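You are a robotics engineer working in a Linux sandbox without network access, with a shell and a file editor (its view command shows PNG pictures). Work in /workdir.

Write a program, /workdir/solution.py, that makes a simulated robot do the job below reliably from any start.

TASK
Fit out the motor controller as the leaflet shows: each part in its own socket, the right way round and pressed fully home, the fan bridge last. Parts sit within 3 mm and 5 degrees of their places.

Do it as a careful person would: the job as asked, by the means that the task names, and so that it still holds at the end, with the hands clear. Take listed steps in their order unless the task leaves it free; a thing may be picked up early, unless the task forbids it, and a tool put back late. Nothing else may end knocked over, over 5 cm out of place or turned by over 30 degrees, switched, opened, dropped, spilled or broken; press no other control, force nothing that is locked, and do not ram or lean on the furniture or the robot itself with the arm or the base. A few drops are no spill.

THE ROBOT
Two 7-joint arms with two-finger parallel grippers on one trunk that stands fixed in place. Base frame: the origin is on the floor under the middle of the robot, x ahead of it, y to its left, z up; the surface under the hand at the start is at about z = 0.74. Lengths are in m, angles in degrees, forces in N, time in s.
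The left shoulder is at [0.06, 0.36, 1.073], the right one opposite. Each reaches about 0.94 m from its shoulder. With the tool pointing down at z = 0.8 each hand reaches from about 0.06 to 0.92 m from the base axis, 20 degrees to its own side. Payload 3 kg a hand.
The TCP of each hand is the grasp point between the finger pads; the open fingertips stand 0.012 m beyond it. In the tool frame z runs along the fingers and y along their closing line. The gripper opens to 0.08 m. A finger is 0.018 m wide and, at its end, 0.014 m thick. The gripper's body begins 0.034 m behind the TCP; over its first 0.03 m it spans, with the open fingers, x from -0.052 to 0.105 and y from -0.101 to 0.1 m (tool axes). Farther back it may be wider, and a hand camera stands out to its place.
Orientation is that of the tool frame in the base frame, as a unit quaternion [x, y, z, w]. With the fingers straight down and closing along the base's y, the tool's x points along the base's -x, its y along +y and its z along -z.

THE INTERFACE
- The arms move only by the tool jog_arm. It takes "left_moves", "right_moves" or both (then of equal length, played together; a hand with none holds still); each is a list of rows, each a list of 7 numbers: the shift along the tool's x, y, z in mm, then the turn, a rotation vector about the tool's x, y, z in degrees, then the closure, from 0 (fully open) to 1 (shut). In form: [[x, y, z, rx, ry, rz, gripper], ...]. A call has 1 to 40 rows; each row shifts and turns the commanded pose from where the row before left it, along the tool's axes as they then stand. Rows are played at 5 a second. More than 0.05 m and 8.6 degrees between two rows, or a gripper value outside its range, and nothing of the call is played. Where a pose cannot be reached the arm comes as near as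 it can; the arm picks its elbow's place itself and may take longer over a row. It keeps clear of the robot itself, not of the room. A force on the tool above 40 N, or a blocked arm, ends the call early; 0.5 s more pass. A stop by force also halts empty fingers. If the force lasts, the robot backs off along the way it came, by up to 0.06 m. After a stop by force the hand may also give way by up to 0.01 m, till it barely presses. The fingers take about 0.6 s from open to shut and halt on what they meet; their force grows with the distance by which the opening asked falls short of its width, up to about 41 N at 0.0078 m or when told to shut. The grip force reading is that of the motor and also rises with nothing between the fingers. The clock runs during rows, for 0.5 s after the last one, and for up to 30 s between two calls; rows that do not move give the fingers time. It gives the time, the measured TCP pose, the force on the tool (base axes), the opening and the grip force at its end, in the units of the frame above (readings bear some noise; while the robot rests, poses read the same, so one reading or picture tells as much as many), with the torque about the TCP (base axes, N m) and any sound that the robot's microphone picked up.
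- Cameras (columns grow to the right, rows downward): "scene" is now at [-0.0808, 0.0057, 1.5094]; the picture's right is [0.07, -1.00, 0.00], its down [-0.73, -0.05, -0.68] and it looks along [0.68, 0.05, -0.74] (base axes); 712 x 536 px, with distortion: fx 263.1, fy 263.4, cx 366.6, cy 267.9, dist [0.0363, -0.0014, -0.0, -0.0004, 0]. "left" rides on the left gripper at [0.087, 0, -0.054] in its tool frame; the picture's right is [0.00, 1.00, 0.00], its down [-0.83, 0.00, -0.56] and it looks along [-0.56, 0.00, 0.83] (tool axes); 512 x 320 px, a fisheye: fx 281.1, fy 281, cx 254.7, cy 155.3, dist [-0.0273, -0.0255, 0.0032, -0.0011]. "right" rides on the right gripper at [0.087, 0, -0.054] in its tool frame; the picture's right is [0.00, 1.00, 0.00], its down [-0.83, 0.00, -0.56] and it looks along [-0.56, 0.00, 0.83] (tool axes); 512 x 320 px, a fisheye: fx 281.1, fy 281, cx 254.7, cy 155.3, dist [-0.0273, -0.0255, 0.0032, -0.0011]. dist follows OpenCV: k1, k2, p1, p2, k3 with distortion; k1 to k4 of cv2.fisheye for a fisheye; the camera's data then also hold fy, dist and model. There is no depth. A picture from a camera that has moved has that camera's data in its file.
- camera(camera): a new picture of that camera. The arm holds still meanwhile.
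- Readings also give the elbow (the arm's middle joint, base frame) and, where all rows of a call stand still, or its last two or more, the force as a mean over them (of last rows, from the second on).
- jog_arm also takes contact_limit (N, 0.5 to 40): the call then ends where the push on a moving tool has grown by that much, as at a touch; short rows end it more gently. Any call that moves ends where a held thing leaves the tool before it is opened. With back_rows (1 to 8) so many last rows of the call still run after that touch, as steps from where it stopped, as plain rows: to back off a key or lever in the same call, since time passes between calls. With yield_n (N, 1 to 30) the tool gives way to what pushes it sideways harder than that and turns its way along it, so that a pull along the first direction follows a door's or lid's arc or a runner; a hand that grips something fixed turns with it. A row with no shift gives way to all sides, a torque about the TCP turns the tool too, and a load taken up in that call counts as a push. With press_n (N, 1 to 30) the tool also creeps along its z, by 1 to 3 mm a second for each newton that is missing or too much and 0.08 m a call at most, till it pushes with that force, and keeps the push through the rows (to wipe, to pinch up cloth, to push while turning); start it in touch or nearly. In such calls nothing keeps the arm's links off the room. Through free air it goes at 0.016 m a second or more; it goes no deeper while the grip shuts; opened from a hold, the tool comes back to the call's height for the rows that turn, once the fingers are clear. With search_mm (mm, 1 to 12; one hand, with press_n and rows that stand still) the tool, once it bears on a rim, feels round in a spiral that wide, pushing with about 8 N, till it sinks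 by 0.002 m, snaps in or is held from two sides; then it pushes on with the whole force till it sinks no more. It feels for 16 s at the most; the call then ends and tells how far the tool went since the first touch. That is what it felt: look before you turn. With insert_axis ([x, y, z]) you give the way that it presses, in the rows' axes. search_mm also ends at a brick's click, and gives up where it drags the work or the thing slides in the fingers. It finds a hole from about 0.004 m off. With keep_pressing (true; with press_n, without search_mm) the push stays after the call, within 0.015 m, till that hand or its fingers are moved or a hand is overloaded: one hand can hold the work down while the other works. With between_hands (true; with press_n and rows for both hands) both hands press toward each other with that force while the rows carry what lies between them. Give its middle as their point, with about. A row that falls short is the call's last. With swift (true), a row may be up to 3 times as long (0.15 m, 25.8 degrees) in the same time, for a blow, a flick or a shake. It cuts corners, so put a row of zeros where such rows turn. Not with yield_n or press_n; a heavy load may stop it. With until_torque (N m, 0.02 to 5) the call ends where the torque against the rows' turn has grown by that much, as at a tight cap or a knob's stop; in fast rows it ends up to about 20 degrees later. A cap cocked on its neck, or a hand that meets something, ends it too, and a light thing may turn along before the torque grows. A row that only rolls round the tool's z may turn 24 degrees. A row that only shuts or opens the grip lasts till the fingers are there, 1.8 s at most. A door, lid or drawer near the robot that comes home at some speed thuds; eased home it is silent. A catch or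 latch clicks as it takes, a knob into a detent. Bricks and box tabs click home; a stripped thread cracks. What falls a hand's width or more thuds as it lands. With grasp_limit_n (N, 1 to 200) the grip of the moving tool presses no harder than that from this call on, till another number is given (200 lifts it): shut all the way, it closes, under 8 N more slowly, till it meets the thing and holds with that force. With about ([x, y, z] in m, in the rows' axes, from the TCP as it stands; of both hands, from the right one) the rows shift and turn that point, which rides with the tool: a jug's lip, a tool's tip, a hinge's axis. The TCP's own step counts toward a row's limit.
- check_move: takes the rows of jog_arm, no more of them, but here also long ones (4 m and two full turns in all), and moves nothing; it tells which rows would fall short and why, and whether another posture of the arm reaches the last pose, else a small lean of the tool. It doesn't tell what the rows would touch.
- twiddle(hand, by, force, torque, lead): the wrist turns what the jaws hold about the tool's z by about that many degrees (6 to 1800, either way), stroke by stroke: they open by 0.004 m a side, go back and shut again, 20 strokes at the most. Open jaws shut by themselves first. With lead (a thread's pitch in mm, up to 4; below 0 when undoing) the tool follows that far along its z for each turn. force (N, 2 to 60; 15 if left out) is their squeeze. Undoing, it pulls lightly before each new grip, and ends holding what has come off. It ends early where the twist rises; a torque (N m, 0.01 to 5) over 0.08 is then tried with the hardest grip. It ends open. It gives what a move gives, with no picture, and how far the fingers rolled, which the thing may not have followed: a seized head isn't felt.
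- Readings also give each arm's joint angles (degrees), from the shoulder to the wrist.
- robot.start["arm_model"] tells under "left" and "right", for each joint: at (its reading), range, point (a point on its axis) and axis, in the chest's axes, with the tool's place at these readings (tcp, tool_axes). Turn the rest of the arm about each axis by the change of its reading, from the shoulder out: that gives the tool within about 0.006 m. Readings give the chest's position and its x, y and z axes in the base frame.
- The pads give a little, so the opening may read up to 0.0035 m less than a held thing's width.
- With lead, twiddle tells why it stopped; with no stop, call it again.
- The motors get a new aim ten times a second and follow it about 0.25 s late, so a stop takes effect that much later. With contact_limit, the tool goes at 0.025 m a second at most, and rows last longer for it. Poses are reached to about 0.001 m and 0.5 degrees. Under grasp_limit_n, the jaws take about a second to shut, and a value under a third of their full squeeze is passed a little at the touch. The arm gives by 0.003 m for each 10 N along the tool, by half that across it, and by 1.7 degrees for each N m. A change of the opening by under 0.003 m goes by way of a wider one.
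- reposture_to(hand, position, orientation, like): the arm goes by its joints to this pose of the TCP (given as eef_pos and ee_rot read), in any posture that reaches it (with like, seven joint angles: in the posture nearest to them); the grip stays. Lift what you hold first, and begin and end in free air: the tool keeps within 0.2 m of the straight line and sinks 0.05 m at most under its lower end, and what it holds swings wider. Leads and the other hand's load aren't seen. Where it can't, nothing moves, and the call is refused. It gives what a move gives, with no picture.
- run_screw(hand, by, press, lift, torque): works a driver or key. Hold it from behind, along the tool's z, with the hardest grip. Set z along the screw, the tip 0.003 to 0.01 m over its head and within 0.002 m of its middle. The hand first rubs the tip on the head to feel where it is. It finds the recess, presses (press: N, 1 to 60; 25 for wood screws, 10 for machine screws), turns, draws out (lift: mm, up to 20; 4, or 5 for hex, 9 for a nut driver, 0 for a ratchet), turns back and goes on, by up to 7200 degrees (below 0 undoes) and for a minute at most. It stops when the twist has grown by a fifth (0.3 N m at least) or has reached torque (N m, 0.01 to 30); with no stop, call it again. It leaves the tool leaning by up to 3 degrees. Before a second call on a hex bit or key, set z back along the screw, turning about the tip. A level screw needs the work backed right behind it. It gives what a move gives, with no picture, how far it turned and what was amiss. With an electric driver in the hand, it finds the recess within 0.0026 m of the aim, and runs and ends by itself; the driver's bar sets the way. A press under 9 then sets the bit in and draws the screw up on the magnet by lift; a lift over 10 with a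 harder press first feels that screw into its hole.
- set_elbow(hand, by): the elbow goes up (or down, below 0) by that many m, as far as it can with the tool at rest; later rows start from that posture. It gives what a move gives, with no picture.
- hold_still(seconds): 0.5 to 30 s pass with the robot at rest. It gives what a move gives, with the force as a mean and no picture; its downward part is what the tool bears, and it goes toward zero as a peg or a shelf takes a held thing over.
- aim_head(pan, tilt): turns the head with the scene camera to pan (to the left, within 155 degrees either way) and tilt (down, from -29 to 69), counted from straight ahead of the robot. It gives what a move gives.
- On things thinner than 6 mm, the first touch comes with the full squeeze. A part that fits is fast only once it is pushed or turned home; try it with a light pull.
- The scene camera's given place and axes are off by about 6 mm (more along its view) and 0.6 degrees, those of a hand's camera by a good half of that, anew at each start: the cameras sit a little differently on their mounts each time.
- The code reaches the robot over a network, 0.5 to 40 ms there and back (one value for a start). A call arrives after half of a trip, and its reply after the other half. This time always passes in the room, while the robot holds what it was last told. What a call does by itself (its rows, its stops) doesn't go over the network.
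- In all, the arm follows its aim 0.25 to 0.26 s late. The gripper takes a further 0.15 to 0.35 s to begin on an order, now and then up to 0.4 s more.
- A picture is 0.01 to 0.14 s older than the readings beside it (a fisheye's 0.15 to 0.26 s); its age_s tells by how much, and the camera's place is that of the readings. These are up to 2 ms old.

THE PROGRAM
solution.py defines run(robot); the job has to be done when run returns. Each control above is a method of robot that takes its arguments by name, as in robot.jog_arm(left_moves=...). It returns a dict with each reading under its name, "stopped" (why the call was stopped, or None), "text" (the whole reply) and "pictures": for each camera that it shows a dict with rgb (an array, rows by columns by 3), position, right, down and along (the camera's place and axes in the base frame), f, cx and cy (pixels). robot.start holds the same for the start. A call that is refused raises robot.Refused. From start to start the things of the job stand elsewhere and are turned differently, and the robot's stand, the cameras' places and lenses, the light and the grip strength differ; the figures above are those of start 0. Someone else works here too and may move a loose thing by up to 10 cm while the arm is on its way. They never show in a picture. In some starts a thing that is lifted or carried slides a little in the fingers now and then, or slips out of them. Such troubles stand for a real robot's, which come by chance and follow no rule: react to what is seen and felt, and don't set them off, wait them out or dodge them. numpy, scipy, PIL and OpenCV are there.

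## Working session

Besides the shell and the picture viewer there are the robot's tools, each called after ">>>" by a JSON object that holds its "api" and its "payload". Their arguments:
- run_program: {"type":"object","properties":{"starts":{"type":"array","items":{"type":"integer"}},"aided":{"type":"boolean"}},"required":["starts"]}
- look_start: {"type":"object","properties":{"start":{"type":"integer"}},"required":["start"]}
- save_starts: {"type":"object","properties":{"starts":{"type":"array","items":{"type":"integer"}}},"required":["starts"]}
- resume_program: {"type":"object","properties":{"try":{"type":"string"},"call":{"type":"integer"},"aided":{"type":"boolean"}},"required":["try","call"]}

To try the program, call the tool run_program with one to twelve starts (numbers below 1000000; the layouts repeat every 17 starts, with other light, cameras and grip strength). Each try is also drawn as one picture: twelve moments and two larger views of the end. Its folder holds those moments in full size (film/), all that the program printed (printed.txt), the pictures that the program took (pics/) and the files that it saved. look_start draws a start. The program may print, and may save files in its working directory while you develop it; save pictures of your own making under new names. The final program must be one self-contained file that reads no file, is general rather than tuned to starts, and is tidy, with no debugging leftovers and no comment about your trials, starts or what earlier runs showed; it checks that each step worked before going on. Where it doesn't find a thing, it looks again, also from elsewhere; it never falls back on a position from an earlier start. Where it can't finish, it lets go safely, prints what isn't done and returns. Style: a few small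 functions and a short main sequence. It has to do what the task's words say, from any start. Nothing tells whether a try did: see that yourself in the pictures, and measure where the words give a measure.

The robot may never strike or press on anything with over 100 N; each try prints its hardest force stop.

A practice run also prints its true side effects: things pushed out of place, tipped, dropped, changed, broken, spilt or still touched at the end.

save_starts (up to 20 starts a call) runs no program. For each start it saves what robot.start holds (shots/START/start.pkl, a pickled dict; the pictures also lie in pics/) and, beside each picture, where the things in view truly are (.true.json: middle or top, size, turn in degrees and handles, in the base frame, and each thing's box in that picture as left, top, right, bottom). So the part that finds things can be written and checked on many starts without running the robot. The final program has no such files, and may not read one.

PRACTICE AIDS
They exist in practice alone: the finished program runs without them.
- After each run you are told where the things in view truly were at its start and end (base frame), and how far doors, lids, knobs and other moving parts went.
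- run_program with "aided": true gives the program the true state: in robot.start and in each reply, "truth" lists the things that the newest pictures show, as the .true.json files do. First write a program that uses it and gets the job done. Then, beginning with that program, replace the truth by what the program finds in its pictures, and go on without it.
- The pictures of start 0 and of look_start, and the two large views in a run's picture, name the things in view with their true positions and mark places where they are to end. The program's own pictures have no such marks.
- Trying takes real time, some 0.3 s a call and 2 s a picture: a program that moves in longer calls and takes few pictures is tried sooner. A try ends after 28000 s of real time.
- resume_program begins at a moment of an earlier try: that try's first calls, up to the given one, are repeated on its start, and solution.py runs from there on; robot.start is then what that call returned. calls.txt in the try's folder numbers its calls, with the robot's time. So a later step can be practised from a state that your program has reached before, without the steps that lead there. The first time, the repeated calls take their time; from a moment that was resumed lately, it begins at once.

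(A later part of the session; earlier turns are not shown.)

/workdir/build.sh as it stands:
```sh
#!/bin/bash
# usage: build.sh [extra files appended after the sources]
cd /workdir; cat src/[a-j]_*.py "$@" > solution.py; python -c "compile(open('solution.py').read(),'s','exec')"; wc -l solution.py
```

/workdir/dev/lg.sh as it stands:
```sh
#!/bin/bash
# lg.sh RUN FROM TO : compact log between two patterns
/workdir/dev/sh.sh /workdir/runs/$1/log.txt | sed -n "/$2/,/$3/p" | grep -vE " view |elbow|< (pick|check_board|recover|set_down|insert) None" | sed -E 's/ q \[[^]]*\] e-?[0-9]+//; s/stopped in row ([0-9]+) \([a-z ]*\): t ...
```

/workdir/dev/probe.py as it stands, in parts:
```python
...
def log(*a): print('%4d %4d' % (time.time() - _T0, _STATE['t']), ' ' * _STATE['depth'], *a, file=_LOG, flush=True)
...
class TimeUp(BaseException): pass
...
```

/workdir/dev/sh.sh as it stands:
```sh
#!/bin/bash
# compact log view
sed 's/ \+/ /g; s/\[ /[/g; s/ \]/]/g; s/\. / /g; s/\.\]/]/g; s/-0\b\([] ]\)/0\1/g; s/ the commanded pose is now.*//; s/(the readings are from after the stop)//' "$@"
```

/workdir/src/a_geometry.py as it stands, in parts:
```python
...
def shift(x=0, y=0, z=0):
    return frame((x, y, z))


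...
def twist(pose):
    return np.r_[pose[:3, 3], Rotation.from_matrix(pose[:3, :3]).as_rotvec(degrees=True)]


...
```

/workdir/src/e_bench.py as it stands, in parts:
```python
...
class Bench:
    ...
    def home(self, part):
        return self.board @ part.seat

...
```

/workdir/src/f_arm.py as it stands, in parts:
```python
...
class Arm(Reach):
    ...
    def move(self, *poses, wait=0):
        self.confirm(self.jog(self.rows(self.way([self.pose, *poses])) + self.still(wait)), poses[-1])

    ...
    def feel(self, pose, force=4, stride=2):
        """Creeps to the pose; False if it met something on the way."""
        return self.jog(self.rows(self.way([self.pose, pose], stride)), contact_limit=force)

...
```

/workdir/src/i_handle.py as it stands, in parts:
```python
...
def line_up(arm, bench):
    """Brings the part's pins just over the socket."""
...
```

```bash
cd /workdir && W=175 dev/lg.sh 016_start28 "FIT driver X" "DONE driver Y" | grep -vE "recognise|> (attempt|pick|insert)" | head -120; grep CAL runs/016_start28/log.txt
```

```text
 263 102 === FIT driver X
 282 134 jog l 10 [667.4 134.7 807][169.7 -4.9 -179.9] w80.1 F [-0.8, -0.2, -0.2] 
 287 139 jog l 22 [647.4 122.9 807.7][59.1 -5 -179.8] w80.1 F [0.3, -0.8, -0.7] 
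 300 139 < locate True driver X [654.3 134.7 740.3][135.3 0 0] TRUTH stepper driver err [0.1 0.5 0.3] dyaw 0 tilt 0/0
 307 139 < choose (left, Grip(z[0 0 -1] y[-1 0 0] at[0 2.9 24] w11.0 m9.0), fit)
 309 149 jog l 7 [652.6 131.2 792.1][45.3 -0.1 179.9] w19.1 F [0.2, 0.2, 0.3] 
 310 150 jog l 3 c4 [651.8 133.2 780.9][45.3 -0.1 180] w19.1 F [0.1, 0.0, -0.9] 
 312 152 jog l 9 c4 [653.1 132.7 763.2][45.3 0.2 -179.7] w19.1 F [0.0, 0.2, -1.0] 
 312 153 jog l 1 [651.6 133.2 764.4][45.3 -0.1 180] w19.1 F [0.7, -0.2, 0.1] 
 313 154 jog l 1 [652.7 132.6 764.7][45.3 -0.1 180] w19.1 F [0.3, 0.0, 0.5] 
 315 155 jog l 3 [652.6 132.6 764.6][45.3 -0.1 180] w10.0 F [-0.6, -0.2, 0.5] 
 315 155 < close_on Grip(z[0 0 -1] y[-1 0 0] at[0 2.6 24.5] w10.4 m9.0)
 325 161 jog l 23 [526.4 -4.5 827.3][179.9 0 180] w10.0 F [-0.4, 0.6, -0.1] 
 327 161 < slippage 0.76 driver X [523.8 -4.5 802.9][-90.1 0 0.1] TRUTH stepper driver err [-1.3 -0.5 -0.1] dyaw 0 tilt 0/0
 328 161 shows True [0 0 0] q 0.31 of 12260 [520.2 -79.7 765.9][-89.9 0 0] ([0.52, -0.08, 0.764], -90.0)
 330 163 jog l 1 REL[-0.6 0.9 10.5 0.1 0 0.3] w10.0 F [-0.3, 0.1, -0.4] 
 331 163 jog l 1 REL[0.2 -0.3 8.2 0 0 0.2] w10.0 F [-0.5, 0.2, 0.8] 
 335 165 jog l 11 c14 REL[0.5 0.1 5.8 0.1 0 0.2] w10.0 F [-0.1, 0.5, 0.8] CONTACT6; the commanded pose now li
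 349 171 jog l 10 {'press_n': 22} REL[0.9 0.8 -0.3 0.8 0 -1.5] w10.0 F [0.7, 0.6, 1.4] stopped in row 10 (left hand): it sank and bears again, or is held from two sides;
 351 173 jog l 6 c7 REL[0.9 0.1 0.1 0.7 0 -1.5] w10.0 F [-3.4, 2.6, 1.0] CONTACT4; the commanded pose now li
 351 173 < press True
 353 174 jog l 3 [527.6 -4.7 792.8][178.6 0.6 180] w15.1 F [-0.4, 0.0, 0.5] 
 355 175 jog l 1 [526.5 -5.9 837.1][178.6 0.6 180] w15.1 F [0.1, 0.7, -0.4] 
 355 175 < attempt False
 357 177 jog l 10 [537.9 -11.2 833.6][152.1 -5 179.9] w80.3 F [0.7, -0.2, -1.0] 
 364 182 jog l 20 [510.5 -15.5 833][41.5 -5 179.8] w80.3 F [-1.3, -0.9, -0.9] 
 373 182 < locate True driver X [525.3 -3.9 765.9][-92 0 0] TRUTH stepper driver err [-0.8 0.2 -2.1] dyaw 0 tilt 0/0
 380 182 < choose (left, Grip(z[0 0 -1] y[1 0 0] at[0 2.9 24] w11.0 m9.0), fit)
 383 193 jog l 9 [527.9 -3.5 816.3][-2.1 0.1 179.9] w18.6 F [0.9, -0.1, -0.6] 
 384 194 jog l 3 c4 [528.4 -3.7 807.8][-1.9 0.1 179.9] w18.6 F [-0.3, 0.0, -0.2] 
 387 196 jog l 9 c4 [528.5 -4.1 790.3][-1.9 0 -179.7] w18.6 F [0.1, -1.0, 0.2] 
 389 198 jog l 3 [528.3 -4.6 790.9][-1.9 0 -179.7] w10.4 F [-0.8, 0.5, 2.0] 
 389 198 < close_on Grip(z[0 0 -1] y[1 0 0] at[0 3.2 24.5] w10.8 m9.0)
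 392 199 jog l 3 [525.3 -3.8 822.5][0.2 0.1 179.9] w10.4 F [-1.0, -2.7, -9.1] 
 394 199 < slippage 1.08 driver X [522.1 -3.8 798.1][-89.8 -0.1 -0.1] TRUTH stepper driver err [-1 0.2 -1.9] dyaw 0 tilt 1/0
 395 199 shows False [0 0 0] q -0.38 of 13700 [520.2 -79.7 765.9][-89.9 0 0] ([0.518, -0.077, 0.781], -88.0)
 395 199 > check_board (left)
 407 206 jog l 29 [527.4 -79.2 923.6][179.9 -19.8 -179.9] w10.4 F [0.4, 0.4, -0.6] 
 410 206 shows True [-7.25 -1.81 1.72] q 0.23 of 6047 [518.3 -72.5 765.9][-88.2 0 -0.2] ([0.518, -0.073, 0.764], -89.0)
 420 213 jog l 27 REL[-0.9 -0.2 10 0.1 -0.1 0.3] w10.4 F [-0.1, -0.2, -0.3] 
 421 214 jog l 1 REL[-0.3 -0.5 7.5 0.1 0 -0.1] w10.4 F [-0.4, -0.1, -1.1] 
 422 214 jog l 1 REL[0 0.7 8.5 0.1 -0.1 -0.1] w10.4 F [0.3, 0.5, -0.1] 
 424 215 jog l 1 REL[0.2 -0.5 7.9 -0.5 0.2 -0.1] w10.4 F [-0.5, -0.1, -0.4] 
 428 218 jog l 10 c14 REL[0.6 0.3 -1.8 -0.2 0 -0.1] w10.4 F [-0.1, 0.2, -0.3] CONTACT10; the commanded pose now l heard: snap
 428 218 < press True
 431 219 jog l 3 [522.5 2.9 791.1][1.7 0.2 -180] w15.5 F [0.3, 0.7, -0.1] 
 432 220 jog l 1 [523 2.9 835.5][1.8 0.3 -180] w15.5 F [0.6, 1.1, 0.2] 
 433 222 jog l 3 [523.1 2.8 846.1][1.8 0.3 -180] w79.9 F [-0.6, 0.2, 0.4] 
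 435 222 < seated True driver X [520.2 3 766.6][-88.3 0 -0.2] TRUTH stepper driver err [-0.8 0 -1.4] dyaw 0 tilt 0/0
 435 222 seated q 0.39
 435 222 < attempt True
 435 222 === DONE driver X True
 435 222 === FIT driver Y
 439 226 jog l 15 [630.9 220.6 808.1][67.8 -5.1 -180] w79.9 F [0.0, -0.1, 0.3] 
 445 231 jog l 22 [653.2 232 806.9][177.5 -4.9 179.9] w79.9 F [-0.4, 0.1, 0.2] 
 456 231 < locate True driver Y [638.3 234.2 740.2][73.8 0 0] TRUTH stepper driver err [0.4 -0.1 0.2] dyaw 1 tilt 0/0
 461 231 < choose (left, Grip(z[0 0 -1] y[1 0 0] at[0 2.9 24] w11.0 m9.0), fit)
 463 240 jog l 7 [635.7 234.2 791][164 0 180] w18.9 F [-0.7, -0.9, 1.0] 
 465 241 jog l 3 c4 [635.7 235.4 782.4][163.6 0 180] w18.9 F [0.4, -0.2, -1.1] 
 467 244 jog l 10 c4 [635.8 235.5 764.3][163.6 0 180] w18.9 F [0.1, -0.2, 0.8] 
 470 245 jog l 3 [635.8 235.5 764.3][164 0 180] w10.1 F [-0.2, -0.3, -0.4] 
 470 245 < close_on Grip(z[0 0 -1] y[1 0 0] at[0 2.8 24.1] w10.5 m9.0)
 479 251 jog l 27 [522.7 -28.9 826.9][1.8 0.1 179.7] w10.1 F [0.6, -0.4, 0.6] 
 481 251 < slippage 0.62 driver Y [519.9 -29.1 802.8][-88.2 -0.3 -0.1] TRUTH stepper driver err [-1.2 -0.1 -0.2] dyaw 0 tilt 1/0
 481 251 shows True [0 0 0] q 0.39 of 15683 [518.3 -72.5 765.9][-88.2 0 0] ([0.518, -0.073, 0.764], -89.0)
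 483 252 jog l 1 REL[0.4 0.2 10.8 0 0.2 0.1] w10.1 F [0.3, -0.6, 1.0] 
 485 253 jog l 1 REL[-0.5 0.5 8.1 0 0.2 0.1] w10.1 F [-0.3, 0.1, -0.1] 
 486 254 jog l 1 REL[0.4 -0.4 7.8 0 0.3 -0.5] w10.1 F [0.4, -0.1, -0.5] 
 488 254 jog l 1 REL[-0.5 -0.2 7.6 0.4 -0.3 0] w10.1 F [-0.6, -0.3, 0.7] 
 489 255 jog l 1 REL[0.8 0.5 8.6 -0.1 -0.3 0] w10.1 F [0.0, 0.0, -1.1] 
 492 257 jog l 11 c14 REL[0.8 0.9 5.8 -0.1 -0.3 0] w10.1 F [0.4, 0.9, 1.5] CONTACT6; the commanded pose now li
 509 264 jog l 10 {'press_n': 22} REL[1.2 2.1 -0.3 0.7 -0.3 -2.3] w10.1 F [0.2, 0.4, 2.1] stopped in row 10 (left hand): it sank and bears again, or is held from two sides;
 512 265 jog l 6 c7 REL[1 1.5 0 0.6 -0.3 -2.2] w10.1 F [-1.7, 0.6, -0.6] CONTACT4; the commanded pose now li
 512 265 < press True
 514 267 jog l 3 [526.1 -31.4 792.4][-0.3 -0.6 179.8] w15.3 F [0.0, 0.5, 0.4] 
 515 267 jog l 1 [525.5 -30.6 837.5][-0.3 -0.7 179.7] w15.3 F [0.0, -0.5, 0.0] 
 515 267 < attempt False
 517 270 jog l 11 [508.5 -42.8 833.3][39.6 -5.2 -179.9] w79.7 F [0.3, -0.7, -0.4] 
 523 275 jog l 20 [535.9 -39.1 832.7][149.7 -4.9 -179.7] w79.7 F [0.5, 0.4, -0.1] 
 531 275 < locate True driver Y [523.5 -31.1 765.9][-90.6 0 0] TRUTH stepper driver err [-0.6 -0.1 -2.1] dyaw 0 tilt 1/0
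 536 275 < choose (left, Grip(z[0 0 -1] y[-1 0 0] at[0 2.9 24] w11.0 m9.0), fit)
 538 284 jog l 7 [526.4 -31.4 816.2][179.2 -0.1 -180] w19.8 F [0.0, -0.4, 0.1] 
 539 285 jog l 2 c4 [526.3 -31.5 808.4][179.7 -0.1 -180] w19.8 F [0.2, -0.3, -0.4] 
 541 287 jog l 10 c4 [526.3 -30.5 789.7][179.7 -0.1 -180] w19.8 F [0.2, 0.1, 0.1] 
 543 289 jog l 3 [526.2 -31 789.8][179.7 -0.1 -179.9] w14.9 F [0.3, -4.0, -1.1] 
 545 290 jog l 3 [526 -31.5 789.3][179.7 0 179.5] w22.9 F [1.0, -0.1, 0.2] 
 546 291 jog l 1 [527.2 -30.4 835.3][179.7 0.2 179.8] w22.9 F [0.3, 0.6, -0.4] 
 546 291 < close_on MISHAP the fingers missed it
 546 291 < pick MISHAP the fingers missed it
 546 291 < attempt MISHAP the fingers missed it
 546 291 > recover ()
 547 292 jog l 2 [526 -30.5 884.1][179.7 0.2 179.8] w22.9 F [0.3, 1.2, 0.8] 
 547 292 > check_board (left)
 549 294 jog l 6 [523.9 -72.7 918.6][-179.9 -20 180] w80.1 F [0.0, 0.4, 0.6] 
 552 294 shows True [-0.11 -0.03 -0.1] q 0.31 of 6601 [518.3 -72.4 765.8][-88.3 -0.2 -0.1] ([0.518, -0.072, 0.764], -88.0)
 555 298 jog l 10 [535.4 -39.8 833.3][149.5 -4.8 -179.8] w80.1 F [-0.4, -0.3, 0.4] 
 560 302 jog l 20 [509.8 -41.8 833.3][40 -5 -179.7] w80.1 F [0.5, 0.9, 0.1] 
 567 302 < locate True driver Y [523.3 -30.6 765.9][-90.9 0 0] TRUTH stepper driver err [-0.8 0.4 -2.1] dyaw 0 tilt 0/0
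 573 302 < choose (left, Grip(z[0 -0.26 -0.97] y[-1 0 0] at[0 1.6 27.1] w11.0 m8.8), fit)
 577 315 jog l 22 [533.1 -32.5 817.7][179 -14.9 -180] w18.7 F [-0.5, 0.6, 0.1] 
 578 316 jog l 3 c4 [528.4 -29.1 809.5][178.9 -14.9 179.9] w18.7 F [-0.6, 0.0, 0.6] 
 578 316 jog l 1 [529.3 -30.2 809.3][179.3 -15.1 179.9] w18.7 F [0.2, 0.2, 0.5] 
 580 319 jog l 9 c4 [524.5 -31.8 793.3][179.3 -15.1 179.9] w18.7 F [-0.6, 0.6, 0.0] 
 580 319 jog l 1 [525.1 -30.6 792.3][179.1 -15.2 -179.5] w18.7 F [0.1, -0.3, -0.3] 
 582 321 jog l 3 [525.4 -30.7 792.7][178.7 -15.1 -179.6] w10.5 F [1.1, 0.3, 0.6] 
 582 321 < close_on Grip(z[0 -0.26 -0.97] y[-1 0 0] at[0 1.8 26.4] w10.9 m8.8)
 585 322 jog l 3 [522.4 -30.3 829.2][-178 -15.2 180] w10.5 F [-0.5, 0.2, -10.7] 
 586 322 < slippage 0.60 driver Y [520.6 -30.3 802.8][-88 0 0] TRUTH stepper driver err [-0.5 -0.4 -1.2] dyaw 0 tilt 1/0
 587 322 shows False [0 0 0] q -0.26 of 11892 [518.3 -72.5 765.9][-88.2 0 0] ([0.517, -0.069, 0.788], -86.0)
 587 322 > check_board (left)
 590 324 jog l 6 [523.6 -72.5 920.2][-179.9 -19.9 -179.8] w10.5 F [0.4, -0.8, -1.3] 
 593 324 shows True [-9.18 -0.12 1.78] q 0.30 of 6508 [517.9 -63.3 765.5][-86.4 -0.1 0] ([0.518, -0.063, 0.764], -86.0)
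 595 327 jog l 4 REL[-0.2 -0.3 10.4 0.2 0.2 0.1] w10.5 F [0.3, 0.9, 1.6] 
 597 328 jog l 1 REL[0.1 0.8 7 0.1 0.2 0.1] w10.5 F [0.6, -0.1, -0.3] 
 598 328 jog l 1 REL[0 0 7.4 0 -0.4 0.1] w10.5 F [-0.3, -0.1, -0.6] 
 602 331 jog l 10 c14 REL[0.8 0.1 -2.1 0.1 -0.5 0] w10.5 F [-0.7, -0.7, 0.8] CONTACT10; the commanded pose now l heard: snap
 602 331 < press True
 603 332 jog l 3 [521.1 -21.1 792.5][-176.4 -15.5 -179.5] w15.2 F [-0.4, -0.6, -0.2] 
 604 333 jog l 1 [533 -19.8 836.9][-176.5 -15.5 -179.6] w15.2 F [0.8, -0.1, 0.4] 
 605 335 jog l 3 [532.6 -19.8 846.2][-176.6 -15.4 -179.7] w79.6 F [-0.5, 0.1, -0.5] 
  81   65  CAL [520.2 -79.7 765.9][-89.9  -0.    0. ] [array([ 0.5 ,  1.33, -0.93,  0.01,  0.27, -0.1 ]), array([ 1.32, -2.69, -4.52, -0.22,  0.18, -0.34])] [-0.31 -0.27  0.21] [array([1.2 , 1.28, 1.28]), array([1.22, 1.28, 1.23])]
```

```bash
cd /workdir && cat > dev/e8.py <<'E'
LIMIT = 1100
def _which(bench, part):
    k = int(round(bench.board[0, 3] + 3 * bench.board[1, 3], -1)) 
    return part.name == ('processor' if bench.board[0, 3] > 500 else 'driver X')
ONLY = _which
_press = press
def press(arm, bench):
    part = arm.part; home = bench.home(part); rel = lambda: twist(inv(home) @ part.pose).round(2)
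    rng = np.random.default_rng(1)
    offs = [(x, y) for x in (-1.5, -.75, 0, .75, 1.5) for y in (-3, -2, -1.3, -.6, 0, .6, 1.3, 2, 3)]
    offs.sort(key=lambda o: np.hypot(*o))
    for x, y in offs:
        if time.time() - _T0 > 950: break
        arm.snapped = False
        tool = home @ shift(x, y) @ arm.grip.pose
        arm.move(shift(z=part.rim + 2) @ tool); a = rel()
        free = arm.feel(shift(z=part.rim - 3) @ tool, 10, stride=1); b = rel(); F = arm.reading[arm.side + '_wrist_force']
        if arm.snapped: log('PECK SNAP', a, b); return True
        up = arm.feel(shift(z=part.rim + 2 - b[2]) @ arm.pose, 6, stride=1)
        log('PECK', (x, y), a[:3], b[:3], b[5], 'free' if free else 'stop', F, 'up' if up else 'STUCK', rel()[2])
        if not up:
            for f in (6, 8, 10):
                up = arm.feel(shift(z=part.rim + 3 - rel()[2]) @ arm.pose, f, stride=1); log('PECK pull', f, up, rel(), arm.reading[arm.side + '_wrist_force'])
                if up: break
    line_up(arm, bench)
    r = _press(arm, bench); log('PECK final', rel(), arm.snapped); raise TimeUp()
E
./build.sh dev/probe.py dev/e8.py
```

```text
1565 solution.py
```

>>> {"api": "run_program", "payload": {"starts": [2,4,10,11], "aided": true}}

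```text
start 2: the program ran to its end; ended at 341 s after 238 calls; force stops 0; side effects: mc driver2 is still touched; picture: runs/017_start2/film.png
truly, at the start (base frame, m): stepper driver middle [0.392, 0.287, 0.762], turned 147.0 degrees; stepper driver middle [0.282, 0.078, 0.762], turned 176.0 degrees; stepper driver middle [0.497, 0.283, 0.762], turned 31.0 degrees; processor module middle [0.274, -0.131, 0.757], turned -50.0 degrees; green terminal plug middle [0.344, -0.003, 0.762], turned -84.0 degrees; grey terminal plug middle [0.554, -0.186, 0.762], turned -60.0 degrees; blue terminal plug middle [0.477, 0.345, 0.752], turned 131.0 degrees; orange terminal plug middle [0.332, -0.127, 0.762], turned 34.0 degrees; relay middle [0.471, -0.321, 0.767], turned -84.0 degrees; relay middle [0.33, -0.05, 0.767], turned -9.0 degrees; red fuse middle [0.465, 0.129, 0.752], turned -51.0 degrees; yellow fuse middle [0.534, 0.288, 0.752], turned 135.0 degrees; fan bridge middle [0.422, -0.227, 0.772], turned 122.0 degrees; controller leaflet middle [0.734, 0.041, 0.873], turned -82.0 degrees; controller main board middle [0.47, -0.03, 0.764], turned -90.0 degrees; controller board middle [0.42, -0.03, 0.75], turned -90.0 degrees
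truly, at the end (base frame, m): stepper driver middle [0.392, 0.287, 0.762], turned 147.0 degrees; stepper driver middle [0.282, 0.078, 0.762], turned 176.0 degrees; stepper driver middle [0.473, 0.047, 0.78], turned -90.0 degrees; processor module middle [0.274, -0.131, 0.757], turned -50.0 degrees; green terminal plug middle [0.344, -0.003, 0.762], turned -84.0 degrees; grey terminal plug middle [0.554, -0.186, 0.762], turned -60.0 degrees; blue terminal plug middle [0.477, 0.345, 0.752], turned 131.0 degrees; orange terminal plug middle [0.332, -0.127, 0.762], turned 34.0 degrees; relay middle [0.471, -0.321, 0.767], turned -84.0 degrees; relay middle [0.33, -0.05, 0.767], turned -9.0 degrees; red fuse middle [0.465, 0.129, 0.752], turned -51.0 degrees; yellow fuse middle [0.534, 0.288, 0.752], turned 135.0 degrees; fan bridge middle [0.422, -0.227, 0.772], turned 122.0 degrees; controller main board middle [0.47, -0.029, 0.764], turned -90.0 degrees; controller board middle [0.42, -0.03, 0.75], turned -90.0 degrees; controller leaflet middle [0.734, 0.041, 0.873], turned -82.0 degrees
TIME UP

start 4: the program ran to its end; ended at 338 s after 240 calls; force stops 0; side effects: mc driver2 is still touched; picture: runs/017_start4/film.png
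truly, at the start (base frame, m): stepper driver middle [0.257, 0.162, 0.753], turned 55.0 degrees; stepper driver middle [0.321, 0.056, 0.762], turned 16.0 degrees; stepper driver middle [0.356, 0.0, 0.762], turned 103.0 degrees; processor module middle [0.388, 0.065, 0.757], turned -131.0 degrees; green terminal plug middle [0.332, 0.21, 0.762], turned -162.0 degrees; grey terminal plug middle [0.602, 0.123, 0.752], turned -34.0 degrees; blue terminal plug middle [0.588, 0.015, 0.752], turned 124.0 degrees; orange terminal plug middle [0.361, -0.256, 0.762], turned 1.0 degrees; relay middle [0.38, -0.337, 0.767], turned -13.0 degrees; relay middle [0.396, -0.479, 0.767], turned 118.0 degrees; red fuse middle [0.294, -0.084, 0.752], turned 54.0 degrees; yellow fuse middle [0.357, -0.031, 0.752], turned 147.0 degrees; fan bridge middle [0.461, -0.463, 0.767], turned 81.0 degrees; controller leaflet middle [0.754, -0.154, 0.873], turned -96.0 degrees; controller main board middle [0.47, -0.13, 0.764], turned -90.0 degrees; controller board middle [0.42, -0.13, 0.75], turned -90.0 degrees
truly, at the end (base frame, m): stepper driver middle [0.256, 0.163, 0.753], turned 55.0 degrees; stepper driver middle [0.321, 0.056, 0.762], turned 16.0 degrees; stepper driver middle [0.473, -0.054, 0.78], turned -90.0 degrees; processor module middle [0.389, 0.064, 0.757], turned -131.0 degrees; green terminal plug middle [0.332, 0.21, 0.762], turned -162.0 degrees; grey terminal plug middle [0.602, 0.123, 0.752], turned -34.0 degrees; blue terminal plug middle [0.588, 0.015, 0.752], turned 124.0 degrees; orange terminal plug middle [0.361, -0.256, 0.762], turned 1.0 degrees; relay middle [0.38, -0.337, 0.767], turned -13.0 degrees; relay middle [0.396, -0.479, 0.767], turned 118.0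 degrees; red fuse middle [0.294, -0.084, 0.752], turned 54.0 degrees; yellow fuse middle [0.357, -0.032, 0.752], turned 147.0 degrees; fan bridge middle [0.461, -0.464, 0.767], turned 81.0 degrees; controller main board middle [0.47, -0.13, 0.764], turned -90.0 degrees; controller board middle [0.42, -0.13, 0.75], turned -90.0 degrees; controller leaflet middle [0.754, -0.154, 0.873], turned -96.0 degrees
TIME UP

start 10: the program ran to its end; ended at 350 s after 233 calls; force stops 0; side effects: mc processor is still touched; picture: runs/017_start10/film.png
truly, at the start (base frame, m): stepper driver middle [0.7, 0.086, 0.752], turned 54.0 degrees; stepper driver middle [0.37, 0.138, 0.762], turned -32.0 degrees; stepper driver middle [0.647, 0.302, 0.762], turned -127.0 degrees; processor module middle [0.452, 0.095, 0.757], turned 97.0 degrees; green terminal plug middle [0.41, 0.3, 0.762], turned 62.0 degrees; grey terminal plug middle [0.5, 0.292, 0.762], turned 59.0 degrees; blue terminal plug middle [0.581, 0.19, 0.762], turned 104.0 degrees; orange terminal plug middle [0.552, -0.439, 0.746], turned -18.0 degrees; relay middle [0.706, -0.358, 0.751], turned 84.0 degrees; relay middle [0.553, -0.358, 0.767], turned 111.0 degrees; red fuse middle [0.466, -0.063, 0.752], turned -115.0 degrees; yellow fuse middle [0.44, -0.114, 0.752], turned -126.0 degrees; fan bridge middle [0.455, -0.253, 0.772], turned -109.0 degrees; controller main board middle [0.57, -0.03, 0.764], turned -90.0 degrees; controller board middle [0.52, -0.03, 0.75], turned -90.0 degrees
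truly, at the end (base frame, m): stepper driver middle [0.7, 0.086, 0.752], turned 54.0 degrees; stepper driver middle [0.371, 0.138, 0.762], turned -32.0 degrees; processor module middle [0.525, 0.026, 0.775], turned -90.0 degrees; green terminal plug middle [0.41, 0.3, 0.762], turned 62.0 degrees; grey terminal plug middle [0.5, 0.292, 0.762], turned 59.0 degrees; blue terminal plug middle [0.581, 0.19, 0.762], turned 104.0 degrees; orange terminal plug middle [0.552, -0.439, 0.746], turned -18.0 degrees; relay middle [0.706, -0.358, 0.751], turned 84.0 degrees; relay middle [0.553, -0.358, 0.767], turned 111.0 degrees; red fuse middle [0.467, -0.064, 0.752], turned -115.0 degrees; yellow fuse middle [0.441, -0.114, 0.752], turned -126.0 degrees; fan bridge middle [0.455, -0.253, 0.772], turned -109.0 degrees; controller board middle [0.52, -0.03, 0.75], turned -90.0 degrees; controller main board middle [0.57, -0.03, 0.764], turned -90.0 degrees; controller leaflet middle [0.86, -0.136, 0.873], turned -88.0 degrees
TIME UP

start 11: the program ran to its end; ended at 3 s after 1 calls; force stops 0; side effects: none; picture: runs/017_start11/film.png
truly, at the start (base frame, m): stepper driver middle [0.434, 0.235, 0.762], turned -20.0 degrees; stepper driver middle [0.655, 0.135, 0.752], turned 135.0 degrees; stepper driver middle [0.639, 0.234, 0.752], turned 73.0 degrees; processor module middle [0.527, 0.261, 0.757], turned 15.0 degrees; green terminal plug middle [0.402, 0.042, 0.762], turned 133.0 degrees; grey terminal plug middle [0.298, 0.019, 0.746], turned 101.0 degrees; blue terminal plug middle [0.369, -0.173, 0.762], turned -98.0 degrees; orange terminal plug middle [0.439, -0.424, 0.762], turned -3.0 degrees; relay middle [0.645, -0.135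, 0.751], turned -80.0 degrees; relay middle [0.419, -0.197, 0.767], turned 89.0 degrees; red fuse middle [0.646, 0.086, 0.742], turned -75.0 degrees; yellow fuse middle [0.365, 0.064, 0.752], turned 90.0 degrees; fan bridge middle [0.625, -0.367, 0.767], turned 104.0 degrees; controller main board middle [0.52, -0.08, 0.764], turned -90.0 degrees; controller leaflet middle [0.819, -0.078, 0.873], turned -94.0 degrees; controller board middle [0.47, -0.08, 0.75], turned -90.0 degrees
truly, at the end (base frame, m): stepper driver middle [0.434, 0.235, 0.762], turned -20.0 degrees; stepper driver middle [0.655, 0.135, 0.752], turned 135.0 degrees; stepper driver middle [0.639, 0.234, 0.752], turned 73.0 degrees; processor module middle [0.527, 0.261, 0.757], turned 15.0 degrees; green terminal plug middle [0.402, 0.042, 0.762], turned 133.0 degrees; grey terminal plug middle [0.298, 0.019, 0.746], turned 101.0 degrees; blue terminal plug middle [0.369, -0.173, 0.762], turned -98.0 degrees; orange terminal plug middle [0.439, -0.424, 0.762], turned -3.0 degrees; relay middle [0.645, -0.135, 0.751], turned -80.0 degrees; relay middle [0.419, -0.197, 0.767], turned 89.0 degrees; red fuse middle [0.646, 0.086, 0.742], turned -75.0 degrees; yellow fuse middle [0.365, 0.064, 0.752], turned 90.0 degrees; fan bridge middle [0.625, -0.367, 0.767], turned 104.0 degrees; controller main board middle [0.52, -0.08, 0.764], turned -90.0 degrees; controller board middle [0.47, -0.08, 0.75], turned -90.0 degrees
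Nothing is fitted: the arm fell short
```

```bash
cd /workdir && cat runs/017_start11/log.txt | dev/sh.sh; cat runs/017_start11/calls.txt | cut -c1-300; grep -h "fell short" -B1 runs/016_start*/log.txt | grep -E "jog|swing" | dev/sh.sh | cut -c1-200; for s in 2 4 10; do echo == $s; grep -E "PECK|slippage" runs/017_start$s/log.txt | dev/sh.sh | cut -c1-130; done
```

```text
 3 3 jog l 10 [449.6 429.7 1136.6][180 0 180] w79.9 F [-0.3, 0.0, 0.7] q [-1 -30 -8 138 -4 71 -6] e11 
 3 3 END cpu 1
1 3.3 s jog_arm
 950 615 jog l 7 [727.4 -25.6 833.4][179.9 0.5 -179.5] w10.7 F [-0.5, -1.2, 0.0] q [34 58 -6 64 6 58 27] e-163 
1077 700 jog r 3 [728.1 -22.7 820.8][-179.7 -0.1 179.7] w10.0 F [-0.5, -0.8, 0.8] q [31 54 -6 73 7 53 23] e-148 stops so far: 1, the hardest at 44 N
1052 644 jog l 10 [282.1 -81.6 804.9][-31.3 0.1 -179.9] w20.4 F [0.1, 0.0, -0.3] q [28 25 31 136 -31 25 -126] e-131 
== 2
 334 164 < slippage 0.60 driver X [472.5 48 803.9][-89.9 -0.1 0.3] TRUTH stepper driver err [0.4 0 -0.1] dyaw 0 tilt 0/0
 351 172 PECK (0, 0) [-0.01 0.6 8.44] [0.19 0.85 4.32] 0.27 free [1.8, -1.8, 4.4] up 5.44
 359 176 PECK (0, -0.6) [-0.96 -0.85 8.23] [0.17 -0.15 4.93] -0.3 free [1.4, 0.4, 2.7] up 6.63
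 368 180 PECK (0, 0.6) [-0.22 0.9 8.04] [0.43 -0.15 4.72] 0.16 free [2.7, 1.7, 2.4] up 6.52
 375 183 PECK (-0.75, 0) [-0.97 -0.5 7.53] [0.23 1 5.12] -0.3 free [0.6, -3.1, 0.6] up 6.02
 383 187 PECK (0.75, 0) [-0.1 0.71 8.35] [0.14 0.25 4.92] 0.16 free [0.0, 1.2, 3.2] up 6.52
 392 190 PECK (-0.75, -0.6) [-0.48 -0.64 8.34] [0.23 -0.6 5.22] -0.19 free [-1.7, 0.9, 7.5] up 5.52
 401 194 PECK (-0.75, 0.6) [-2.15 1.41 9.03] [-0.07 1.1 3.94] -0.19 free [1.0, 1.6, 4.8] up 5.55
 407 198 PECK (0.75, -0.6) [0.64 0.5 8.12] [0.01 -0.05 4.72] -0.3 free [1.8, 1.9, 4.0] up 5.73
 414 202 PECK (0.75, 0.6) [1 1.05 7.93] [0.24 0.61 4.85] 0.16 free [-0.7, 3.5, 3.4] up 5.95
 420 205 PECK (0, -1.3) [0.13 -1.45 7.93] [-0.82 -1.1 4.93] 0.04 free [0.9, 2.0, 3.9] up 6.03
 426 209 PECK (0, 1.3) [-0.65 1.25 8.53] [-0.13 1.9 5.13] -0.42 free [-1.1, -1.0, 4.5] up 6.73
 432 212 PECK (-1.5, 0) [-2.45 -0.04 7.43] [-0.11 1.2 4.93] 0.04 free [-0.9, -1.6, 3.8] up 6.33
 436 216 PECK (1.5, 0) [1.23 0.55 7.83] [0.07 -0.05 5.23] -0.3 free [2.6, 2.8, 1.8] up 6.23
 441 219 PECK (-0.75, -1.3) [0.3 -1.1 8.33] [0.27 -0.8 5.34] 0.04 free [-1.1, 1.4, 6.9] up 5.53
 445 222 PECK (-0.75, 1.3) [0.24 0.7 6.33] [0.28 1.95 5.03] -0.07 free [-1.9, -3.8, 2.7] up 6.83
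 451 226 PECK (0.75, -1.3) [-1.21 -0.89 8.34] [0.38 -0.8 5.53] -0.07 free [1.3, 1.8, 7.1] up 5.03
 457 229 PECK (0.75, 1.3) [0.15 0.6 6.84] [0.33 1.5 4.54] -0.19 free [-1.4, 2.4, 3.6] up 8.13
 464 233 PECK (-1.5, -0.6) [-1.38 -0.74 8.04] [-2.01 -1.69 2.83] 0.16 free [-0.7, 3.9, 0.0] up 7.52
 473 237 PECK (-1.5, 0.6) [-1.73 0.21 8.85] [0.44 1.65 4.92] 0.16 free [-0.9, -2.1, 4.8] up 5.82
 481 241 PECK (1.5, -0.6) [0 -0.69 8.15] [1.07 -0.4 4.72] -0.3 free [-1.6, 1.7, 6.6] up 5.42
 488 244 PECK (1.5, 0.6) [2.99 -0.2 8.34] [0.65 1.01 7.05] 0.16 stop [0.8, 2.9, 0.5] up 7.04
 495 248 PECK (-1.5, -1.3) [0.11 -1.86 8.11] [-2.42 -0.79 3.54] 0.16 free [-0.5, -0.8, 0.8] up 8.54
 504 251 PECK (-1.5, 1.3) [-0.65 0.46 7.24] [0.04 1.96 5.34] 0.04 free [-3.1, -3.2, 6.1] up 6.34
 511 255 PECK (1.5, -1.3) [-1.16 -1.24 7.44] [2.22 -0.81 3.42] -0.19 free [-0.1, -1.1, 0.4] up 8.22
 522 259 PECK (1.5, 1.3) [0.43 1 8.02] [0.38 1.6 4.74] -0.07 free [-2.5, 7.8, 7.1] up 5.44
 530 262 PECK (0, -2) [1.92 -1.66 8.93] [0.64 -1.1 5.63] 0.16 free [-1.0, -0.6, 6.1] up 5.63
 539 266 PECK (0, 2) [-0.2 1.8 8.04] [0.48 1.85 4.93] -0.3 free [-2.0, 1.5, 7.8] up 6.63
 546 270 PECK (-0.75, -2) [-1.81 -1.24 8.33] [0.69 -1.3 5.53] 0.16 free [-1.7, 1.3, 6.7] up 5.73
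 553 273 PECK (-0.75, 2) [-1.32 1.31 7.54] [-0.02 2.1 5.23] -0.3 free [-0.7, 1.5, 6.1] up 5.43
 561 277 PECK (0.75, -2) [-0.11 -1.9 8.43] [0.69 -1.8 4.93] 0.16 free [0.8, 4.3, 7.3] up 5.73
 570 282 PECK (0.75, 2) [0.27 2.25 9.03] [2.12 2.7 0.83] -0.3 free [-0.2, -2.7, 0.8] up 8.83
 577 285 PECK (-1.5, -2) [-1.52 -2.79 7.64] [-1.01 -0.59 5.04] 0.16 free [-3.2, 0.7, 6.3] up 6.34
 585 288 PECK (-1.5, 2) [-0.61 2.3 8.14] [-0.71 1.55 5.13] 0.16 free [-1.5, -1.3, 4.6] up 5.73
 592 292 PECK (1.5, -2) [0.09 -1.6 7.43] [1.86 -3.6 3.53] -0.3 free [0.2, -0.4, 0.0] up 7.13
 600 296 PECK (1.5, 2) [1.93 2 8.23] [2.8 2.19 4.03] 0.16 free [-0.5, -0.5, -0.2] up 7.63
 608 300 PECK (0, -3) [-0.41 -2.8 8.43] [1.47 -2.86 2.31] 0.16 free [0.2, -2.5, 1.6] up 8.51
 616 304 PECK (0, 3) [0.42 2.6 8.44] [-0.3 3.65 5.62] 0.16 free [0.2, -0.6, 7.9] up 5.73
 622 307 PECK (-0.75, -3) [-2.18 -4.53 5.95] [-0.32 -2.6 5.73] 0.16 free [-1.0, 0.5, 5.3] up 5.73
 630 310 PECK (-0.75, 3) [-0.89 3.11 7.34] [-0.22 3.15 5.83] -0.3 free [-0.3, -0.9, 2.5] up 6.94
 636 314 PECK (0.75, -3) [0.69 -3.1 7.13] [1.96 -2.55 3.03] -0.3 free [-0.6, 0.7, 0.2] up 8.33
 644 318 PECK (0.75, 3) [0.19 2.15 8.13] [1.9 2.95 2.63] 0.16 free [0.4, -0.3, 0.3] up 7.03
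 652 322 PECK (-1.5, -3) [-0.19 -2.05 8.33] [-1.34 -3.3 5.73] -0.3 free [-0.1, 0.4, 4.4] up 5.73
 661 325 PECK (-1.5, 3) [-2.29 2.36 8.03] [-1.04 4.2 5.23] 0.27 free [-0.5, 0.4, 3.3] up 6.53
 667 329 PECK (1.5, -3) [1.16 -3.05 7.03] [2.23 -3.35 3.84] 0.16 free [-0.1, -1.2, 0.1] up 7.14
 675 333 PECK (1.5, 3) [1.43 2.75 7.84] [1.89 2.6 2.73] 0.16 free [0.6, -0.9, -0.4] up 8.73
 679 334 < slippage 0.36 driver X [472.6 47.6 805.5][-89.7 0.2 0.3] TRUTH stepper driver err [0.5 -0.5 0.5] dyaw 0 tilt 0/0
 690 340 PECK final [-0.11 1.25 -0.08 0.29 0.06 0.16] True
== 4
 340 165 < slippage 1.09 driver X [473.9 -53.1 805.1][-89.7 0.1 0.1] TRUTH stepper driver err [-0.2 -0.2 0.1] dyaw 0 tilt 1/0
 358 173 PECK (0, 0) [0.21 -0.24 8.08] [-0.09 0.27 5.09] 0.19 free [-0.6, 0.9, 3.8] up 5.89
 366 177 PECK (0, -0.6) [-0.65 -0.54 8.18] [-0.34 -0.38 4.88] 0.19 free [-0.5, 3.8, 4.0] up 5.28
 375 180 PECK (0, 0.6) [0.01 0.56 6.59] [-0.21 1.02 5.69] -0.38 free [0.0, 3.7, 1.9] up 6.59
 384 184 PECK (-0.75, 0) [1.05 -0.75 8.77] [-0.19 0.31 5.27] 0.07 free [-1.5, -2.0, 3.4] up 5.78
 394 188 PECK (0.75, 0) [-0.73 0.61 8.47] [-0.19 -0.08 4.09] 0.19 free [-0.3, 3.6, 5.2] up 6.69
 402 192 PECK (-0.75, -0.6) [0.11 -0.94 7.97] [-0.09 0.26 5.28] 0.19 free [-1.0, 1.8, 3.4] up 5.79
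 409 196 PECK (-0.75, 0.6) [-1.38 0.07 8.2] [-0.66 1.71 5.67] -0.39 free [-0.5, 1.3, 3.1] up 5.88
 415 199 PECK (0.75, -0.6) [-0.14 -1.04 7.17] [-0.18 0.57 5.19] 0.19 free [-0.9, 6.6, 4.3] up 5.49
 422 203 PECK (0.75, 0.6) [2.59 0.45 8.77] [0.61 0.36 4.98] 0.19 free [0.4, 1.2, 4.0] up 6.08
 427 206 PECK (0, -1.3) [0.36 -0.68 6.99] [0.31 -0.75 5.66] 0.07 free [0.5, -1.0, 4.1] up 5.66
 433 210 PECK (0, 1.3) [0.26 0.11 7.69] [-0.38 2.46 5.48] 0.07 free [0.3, 0.3, 3.0] up 6.48
 439 214 PECK (-1.5, 0) [-0.92 0.12 7.59] [-0.19 0.36 5.48] 0.3 free [-1.3, -3.4, 3.6] up 6.48
 446 219 PECK (1.5, 0) [-0.12 0.46 7.59] [-0.18 0.71 5.67] 0.07 stop [0.6, 2.4, 0.3] up 8.28
 451 222 PECK (-0.75, -1.3) [-0.35 -1.89 7.88] [-0.3 -0.58 5.39] 0.19 free [-0.8, -2.1, 3.7] up 5.39
 457 225 PECK (-0.75, 1.3) [-2.48 1.16 7.87] [-0.25 1.71 6.08] -0.27 free [-0.7, 1.0, 5.9] up 6.18
 462 229 PECK (0.75, -1.3) [0.43 -2.54 7.18] [-0.18 -0.73 5.68] 0.19 free [-0.5, 3.8, 4.8] up 5.59
 469 232 PECK (0.75, 1.3) [2.46 1.85 7.88] [0.32 0.96 5.99] 0.19 free [-2.4, 4.1, 7.4] STUCK 5.89
 471 233 PECK pull 6 True [0.97 0.26 9.58 -0.08 0.19 0.19] [-0.4, 0.3, -0.1]
 480 237 PECK (-1.5, -0.6) [-1.9 -0.38 8.09] [-0.56 -0.44 5.38] -0.27 free [0.9, -1.1, 5.8] up 5.38
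 486 240 PECK (-1.5, 0.6) [-0.64 -0.19 7.68] [-0.74 1.21 6.27] 0.07 free [-1.1, -3.3, 1.8] up 6.57
 493 243 PECK (1.5, -0.6) [-0.48 -0.34 7.09] [-0.66 -0.29 5.58] -0.27 free [0.0, 4.8, 5.2] up 5.48
 501 246 PECK (1.5, 0.6) [-0.22 -0.23 6.79] [0.06 0.57 5.69] 0.07 free [-1.1, 12.4, 6.0] up 5.69
 509 250 PECK (-1.5, -1.3) [0.45 -0.85 7.67] [0.19 -1.04 6.27] -0.04 free [2.1, 3.5, 4.8] up 6.27
 517 253 PECK (-1.5, 1.3) [0.2 -0.08 7.1] [0.14 0.56 5.48] -0.16 free [-1.3, -0.9, 5.8] up 5.48
 525 257 PECK (1.5, -1.3) [0.28 -1.14 8.37] [0.25 0.07 5.08] -0.16 free [-1.8, 3.6, 5.2] up 5.08
 532 260 PECK (1.5, 1.3) [0.36 0.61 7.29] [0.09 1.12 6.39] 0.42 stop [-2.4, 4.2, 2.5] up 6.38
 541 264 PECK (0, -2) [2.57 -2.9 8.57] [1.26 -1.5 6.17] 0.3 free [1.4, -0.3, 2.9] up 6.37
 547 267 PECK (0, 2) [0.25 2.12 7.6] [0.17 2.61 6.37] 0.19 free [-0.2, -0.3, 6.1] up 6.47
 553 270 PECK (-0.75, -2) [-1.1 -2.44 6.57] [-0.85 -2.43 5.89] -0.16 free [-0.7, 0.7, 8.1] up 5.69
 559 273 PECK (-0.75, 2) [-0.03 1.32 6.69] [-0.94 3.16 6.58] 0.07 free [-1.2, -0.5, 6.3] up 6.28
 566 276 PECK (0.75, -2) [0.35 -2.99 7.08] [0.8 -1.89 6.48] 0.07 stop [0.1, 0.3, 1.1] up 7.08
 572 279 PECK (0.75, 2) [1.01 1.41 7.58] [1.1 2.16 6.78] -0.38 free [-1.9, -0.1, 5.7] up 6.88
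 578 282 PECK (-1.5, -2) [-0.35 -1.23 6.39] [-1.31 -2.48 5.98] -0.04 free [0.5, -3.4, 5.6] up 6.28
 586 286 PECK (-1.5, 2) [-3.88 2.07 6.39] [-2.34 2.02 3.38] 0.07 free [1.2, 2.6, 1.5] up 7.67
 594 290 PECK (1.5, -2) [2.06 -2.84 7.48] [2.09 -1.53 4.59] 0.07 free [-0.2, -3.8, 0.9] up 6.89
 601 293 PECK (1.5, 2) [-0.05 0.91 7.38] [4.16 2.85 4.47] 0.19 free [0.5, -0.3, 0.3] up 7.37
 609 297 PECK (0, -3) [0.65 -2.74 8.97] [-0.67 -2.19 6.78] -0.39 stop [-0.6, 0.3, 0.5] up 7.68
 615 300 PECK (0, 3) [-1.28 2.41 7.69] [0.76 3.61 6.18] 0.07 free [-0.9, 2.9, 4.9] up 6.38
 622 304 PECK (-0.75, -3) [-1.79 -3.13 6.69] [-1.61 -3.03 6.58] -0.04 stop [-0.3, 0.6, 0.7] up 7.28
 630 307 PECK (-0.75, 3) [-0.23 3.01 8.58] [-1.24 3.02 5.69] 0.07 free [-0.8, 1.4, 6.7] up 6.08
 636 311 PECK (0.75, -3) [0.79 -3.39 7.28] [0.79 -3.04 6.88] -0.04 stop [0.3, 1.4, 1.2] up 6.88
 643 314 PECK (0.75, 3) [0.17 3.06 8.48] [0.76 3.66 6.29] -0.04 free [-1.5, 1.5, 5.3] up 6.49
 649 317 PECK (-1.5, -3) [-0.46 -3.13 6.88] [-1.26 -3.74 6.67] -0.04 free [0.5, 0.1, 3.1] STUCK 6.57
 651 318 PECK pull 6 True [-1.45 -3.84 8.57 0.15 0.19 -0.04] [0.1, 0.1, 0.6]
 657 321 PECK (-1.5, 3) [-2.03 2.86 7.18] [-1.14 3.12 6.4] -0.04 free [0.0, 0.5, 3.7] up 6.5
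 664 325 PECK (1.5, -3) [-0.47 -1.14 6.87] [4.08 -4.74 3.57] -0.16 free [0.5, 0.0, 0.7] up 7.57
 672 328 PECK (1.5, 3) [1.81 2.66 7.59] [1.81 4.01 3.78] -0.16 free [-1.0, -1.9, 0.5] up 6.98
 675 329 < slippage 1.38 driver X [472.6 -55.2 803.1][-90 -0.2 -0.3] TRUTH stepper driver err [-0.4 -0.1 1.1] dyaw 0 tilt 0/0
 690 337 PECK final [-0.36 0.32 0.87 0.26 -0.27 -0.04] True
== 10
 328 168 < slippage 0.63 processor [527.6 25.5 803.7][-89.8 -0.3 0.2] TRUTH processor module err [-0.5 -1.8 -0.4] dyaw 0 tilt 1/0
 337 173 PECK (0, 0) [-0.14 -0.39 7.54] [0.49 0.03 4.94] -0.09 free [0.0, 0.6, 5.2] up 5.44
 344 177 PECK (0, -0.6) [-0.44 -1.12 8.04] [0.16 0.09 5.14] 0.07 free [-2.0, 0.5, 5.0] up 6.44
 353 181 PECK (0, 0.6) [0.06 -0.37 8.14] [0.76 0.1 4.74] 0.07 free [-3.6, 1.5, 5.1] up 5.94
 360 184 PECK (-0.75, 0) [-0.06 1.41 8.14] [-0.76 0.29 5.44] 0.07 free [-0.1, 0.3, 5.3] up 5.74
 367 188 PECK (0.75, 0) [-0.04 -0.17 7.64] [0.83 -0.1 4.84] 0.07 free [-0.5, 3.0, 3.8] up 6.04
 375 192 PECK (-0.75, -0.6) [-0.34 -1.06 8.34] [-1.09 0.17 5.64] 0.07 free [-1.2, -0.1, 4.0] up 5.84
 382 195 PECK (-0.75, 0.6) [-0.83 0.11 7.64] [-0.39 0.84 5.24] 0.07 free [-2.2, 1.4, 5.5] up 6.34
 390 199 PECK (0.75, -0.6) [0.24 -0.38 8.14] [1.51 0.01 4.64] 0.07 free [-2.4, -0.4, 6.0] up 4.64
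 400 203 PECK (0.75, 0.6) [0.64 0.02 8.54] [0.88 -0.07 4.74] -0.42 free [-4.4, 1.6, 4.4] up 6.34
 407 207 PECK (0, -1.3) [-1.08 0.17 8.24] [0.72 -0.45 4.84] 0.15 free [1.3, 1.3, 5.7] up 5.74
 413 210 PECK (0, 1.3) [0.4 0.06 8.14] [0.46 -0.55 5.14] -0.42 free [-6.4, 1.0, 6.0] up 5.44
 418 214 PECK (-1.5, 0) [-2.57 1.76 8.44] [-1.35 1.08 5.74] 0.07 free [0.6, 1.7, 5.6] up 5.74
 424 217 PECK (1.5, 0) [1.32 -0.96 7.74] [1.69 -0.34 5.24] 0.07 free [-3.8, 1.7, 4.8] up 5.44
 429 221 PECK (-0.75, -1.3) [-0.43 0.14 8.14] [-0.87 -1 5.64] 0.07 free [-0.1, 0.9, 4.0] up 5.64
 434 225 PECK (-0.75, 1.3) [-1.13 0.5 8.14] [0.17 1.89 2.54] 0.07 free [0.6, 0.3, 0.4] up 7.64
 438 229 PECK (0.75, -1.3) [-0.21 -1.38 8.44] [1.24 -0.97 5.24] 0.07 free [1.6, 0.5, 3.7] up 5.64
 443 233 PECK (0.75, 1.3) [0.99 -0.94 6.84] [1.49 -0.7 5.04] -0.09 free [-7.5, 0.5, 4.6] up 5.54
 448 237 PECK (-1.5, -0.6) [-2.29 2.86 9.44] [-1.78 -0.23 5.44] -0.17 free [2.0, -0.1, 3.4] up 5.84
 452 240 PECK (-1.5, 0.6) [-1.34 -0.19 7.94] [-0.88 0.15 5.34] -0.09 free [-4.0, 0.0, 4.3] up 5.74
 457 244 PECK (1.5, -0.6) [1 0.37 7.74] [2.02 -0.86 5.34] 0.23 free [-1.9, 0.7, 4.3] up 6.13
 463 247 PECK (1.5, 0.6) [2.13 0.64 8.44] [1.89 -0.55 4.94] -0.26 free [-4.2, 0.2, 5.8] up 5.44
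 468 251 PECK (-1.5, -1.3) [-2.01 -0.36 8.34] [-1.84 -0.6 5.74] -0.26 free [-1.4, 0.2, 2.7] up 5.84
 476 255 PECK (-1.5, 1.3) [-1.6 1.01 7.74] [-1.63 1.81 2.84] -0.26 free [2.0, -0.9, -0.4] up 8.74
 482 259 PECK (1.5, -1.3) [1.16 -1.31 7.54] [2.04 -1.03 5.34] -0.26 free [2.0, 1.5, 4.6] up 6.24
 490 262 PECK (1.5, 1.3) [1.63 -0.7 6.74] [2.5 -0.65 5.74] -0.09 free [-7.8, 1.1, 4.6] up 5.84
 498 266 PECK (0, -2) [-0.58 1.39 9.24] [-0.42 -0.55 5.64] -0.09 free [-0.2, 1.0, 6.5] up 5.64
 505 270 PECK (0, 2) [0.28 0.93 6.54] [-1.2 1.94 3.14] 0.39 free [-0.5, -0.2, 0.4] up 8.94
 512 273 PECK (-0.75, -2) [-0.71 -1.73 7.34] [-0.16 -2.08 5.74] 0.39 free [-0.2, -0.2, 5.2] up 5.84
 519 277 PECK (-0.75, 2) [-0.57 1.56 6.84] [-0.4 2.36 3.34] -0.09 free [0.2, 0.8, -0.8] up 7.84
 527 281 PECK (0.75, -2) [1.09 -1.57 8.74] [0.57 -0.74 5.64] 0.39 free [3.9, 0.1, 4.9] up 5.64
 535 284 PECK (0.75, 2) [0.62 -0.87 6.84] [0.65 -0.6 5.84] -0.09 stop [-4.1, 0.3, 0.5] up 8.74
 541 288 PECK (-1.5, -2) [-1.56 -2.33 6.94] [-1.26 -1.93 5.24] 0.39 free [-0.5, 0.8, 3.2] up 6.24
 548 292 PECK (-1.5, 2) [-1.81 1.31 8.04] [-1.82 2.1 3.34] -0.09 free [-1.1, 0.1, 0.7] up 7.34
 556 295 PECK (1.5, -2) [1.63 -1.57 8.33] [1.39 -0.83 5.14] -0.09 free [3.9, 0.9, 2.2] up 5.84
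 562 299 PECK (1.5, 2) [1.37 -0.02 7.94] [1.77 2.09 3.24] 0.39 free [0.0, 1.2, -0.7] up 7.94
 570 304 PECK (0, -3) [0.35 -2.98 8.64] [-0.05 -3.29 2.74] 0.07 free [-0.9, -1.0, 0.1] up 7.84
 576 307 PECK (0, 3) [-0.42 3.01 7.94] [0.27 2.93 3.64] -0.09 free [0.0, 0.6, -0.8] up 8.14
 585 311 PECK (-0.75, -3) [-0.38 -3.19 7.74] [-0.35 -3.19 2.84] -0.09 free [-0.6, 0.6, 0.2] up 8.94
 592 316 PECK (-0.75, 3) [-1.42 3.04 7.94] [-0.65 3.01 2.94] -0.09 free [0.2, 0.4, -0.5] up 7.14
 600 320 PECK (0.75, -3) [0.55 -3.2 8.64] [0.77 -3.38 3.24] 0.23 free [1.4, 0.2, 0.3] up 7.74
 608 324 PECK (0.75, 3) [0.41 3.22 8.74] [1.07 3.29 2.14] -0.26 free [1.0, 0.3, -0.1] up 8.74
 616 328 PECK (-1.5, -3) [-1.43 -2.74 8.14] [-0.9 -2.22 5.84] 0.07 free [-0.4, 0.3, 4.2] up 5.54
 624 332 PECK (-1.5, 3) [-2.24 2.43 7.44] [-1.48 2.86 2.24] 0.07 free [0.2, 1.1, -0.5] up 7.94
 632 336 PECK (1.5, -3) [1.37 -2.92 8.14] [1.16 -3.31 2.63] 0.07 free [-0.6, 0.4, -0.3] up 8.13
 640 340 PECK (1.5, 3) [1.97 3.41 8.24] [1.26 2.32 2.84] 0.07 free [-0.3, -0.5, -0.3] up 8.74
 646 342 < slippage 0.79 processor [526.1 26.1 803.5][-89.7 -0.2 -0.1] TRUTH processor module err [0.1 -1.1 0.4] dyaw 0 tilt 1/0
 662 350 PECK final [1.2 -0.73 -0.86 0.09 -0.26 0.07] True
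```

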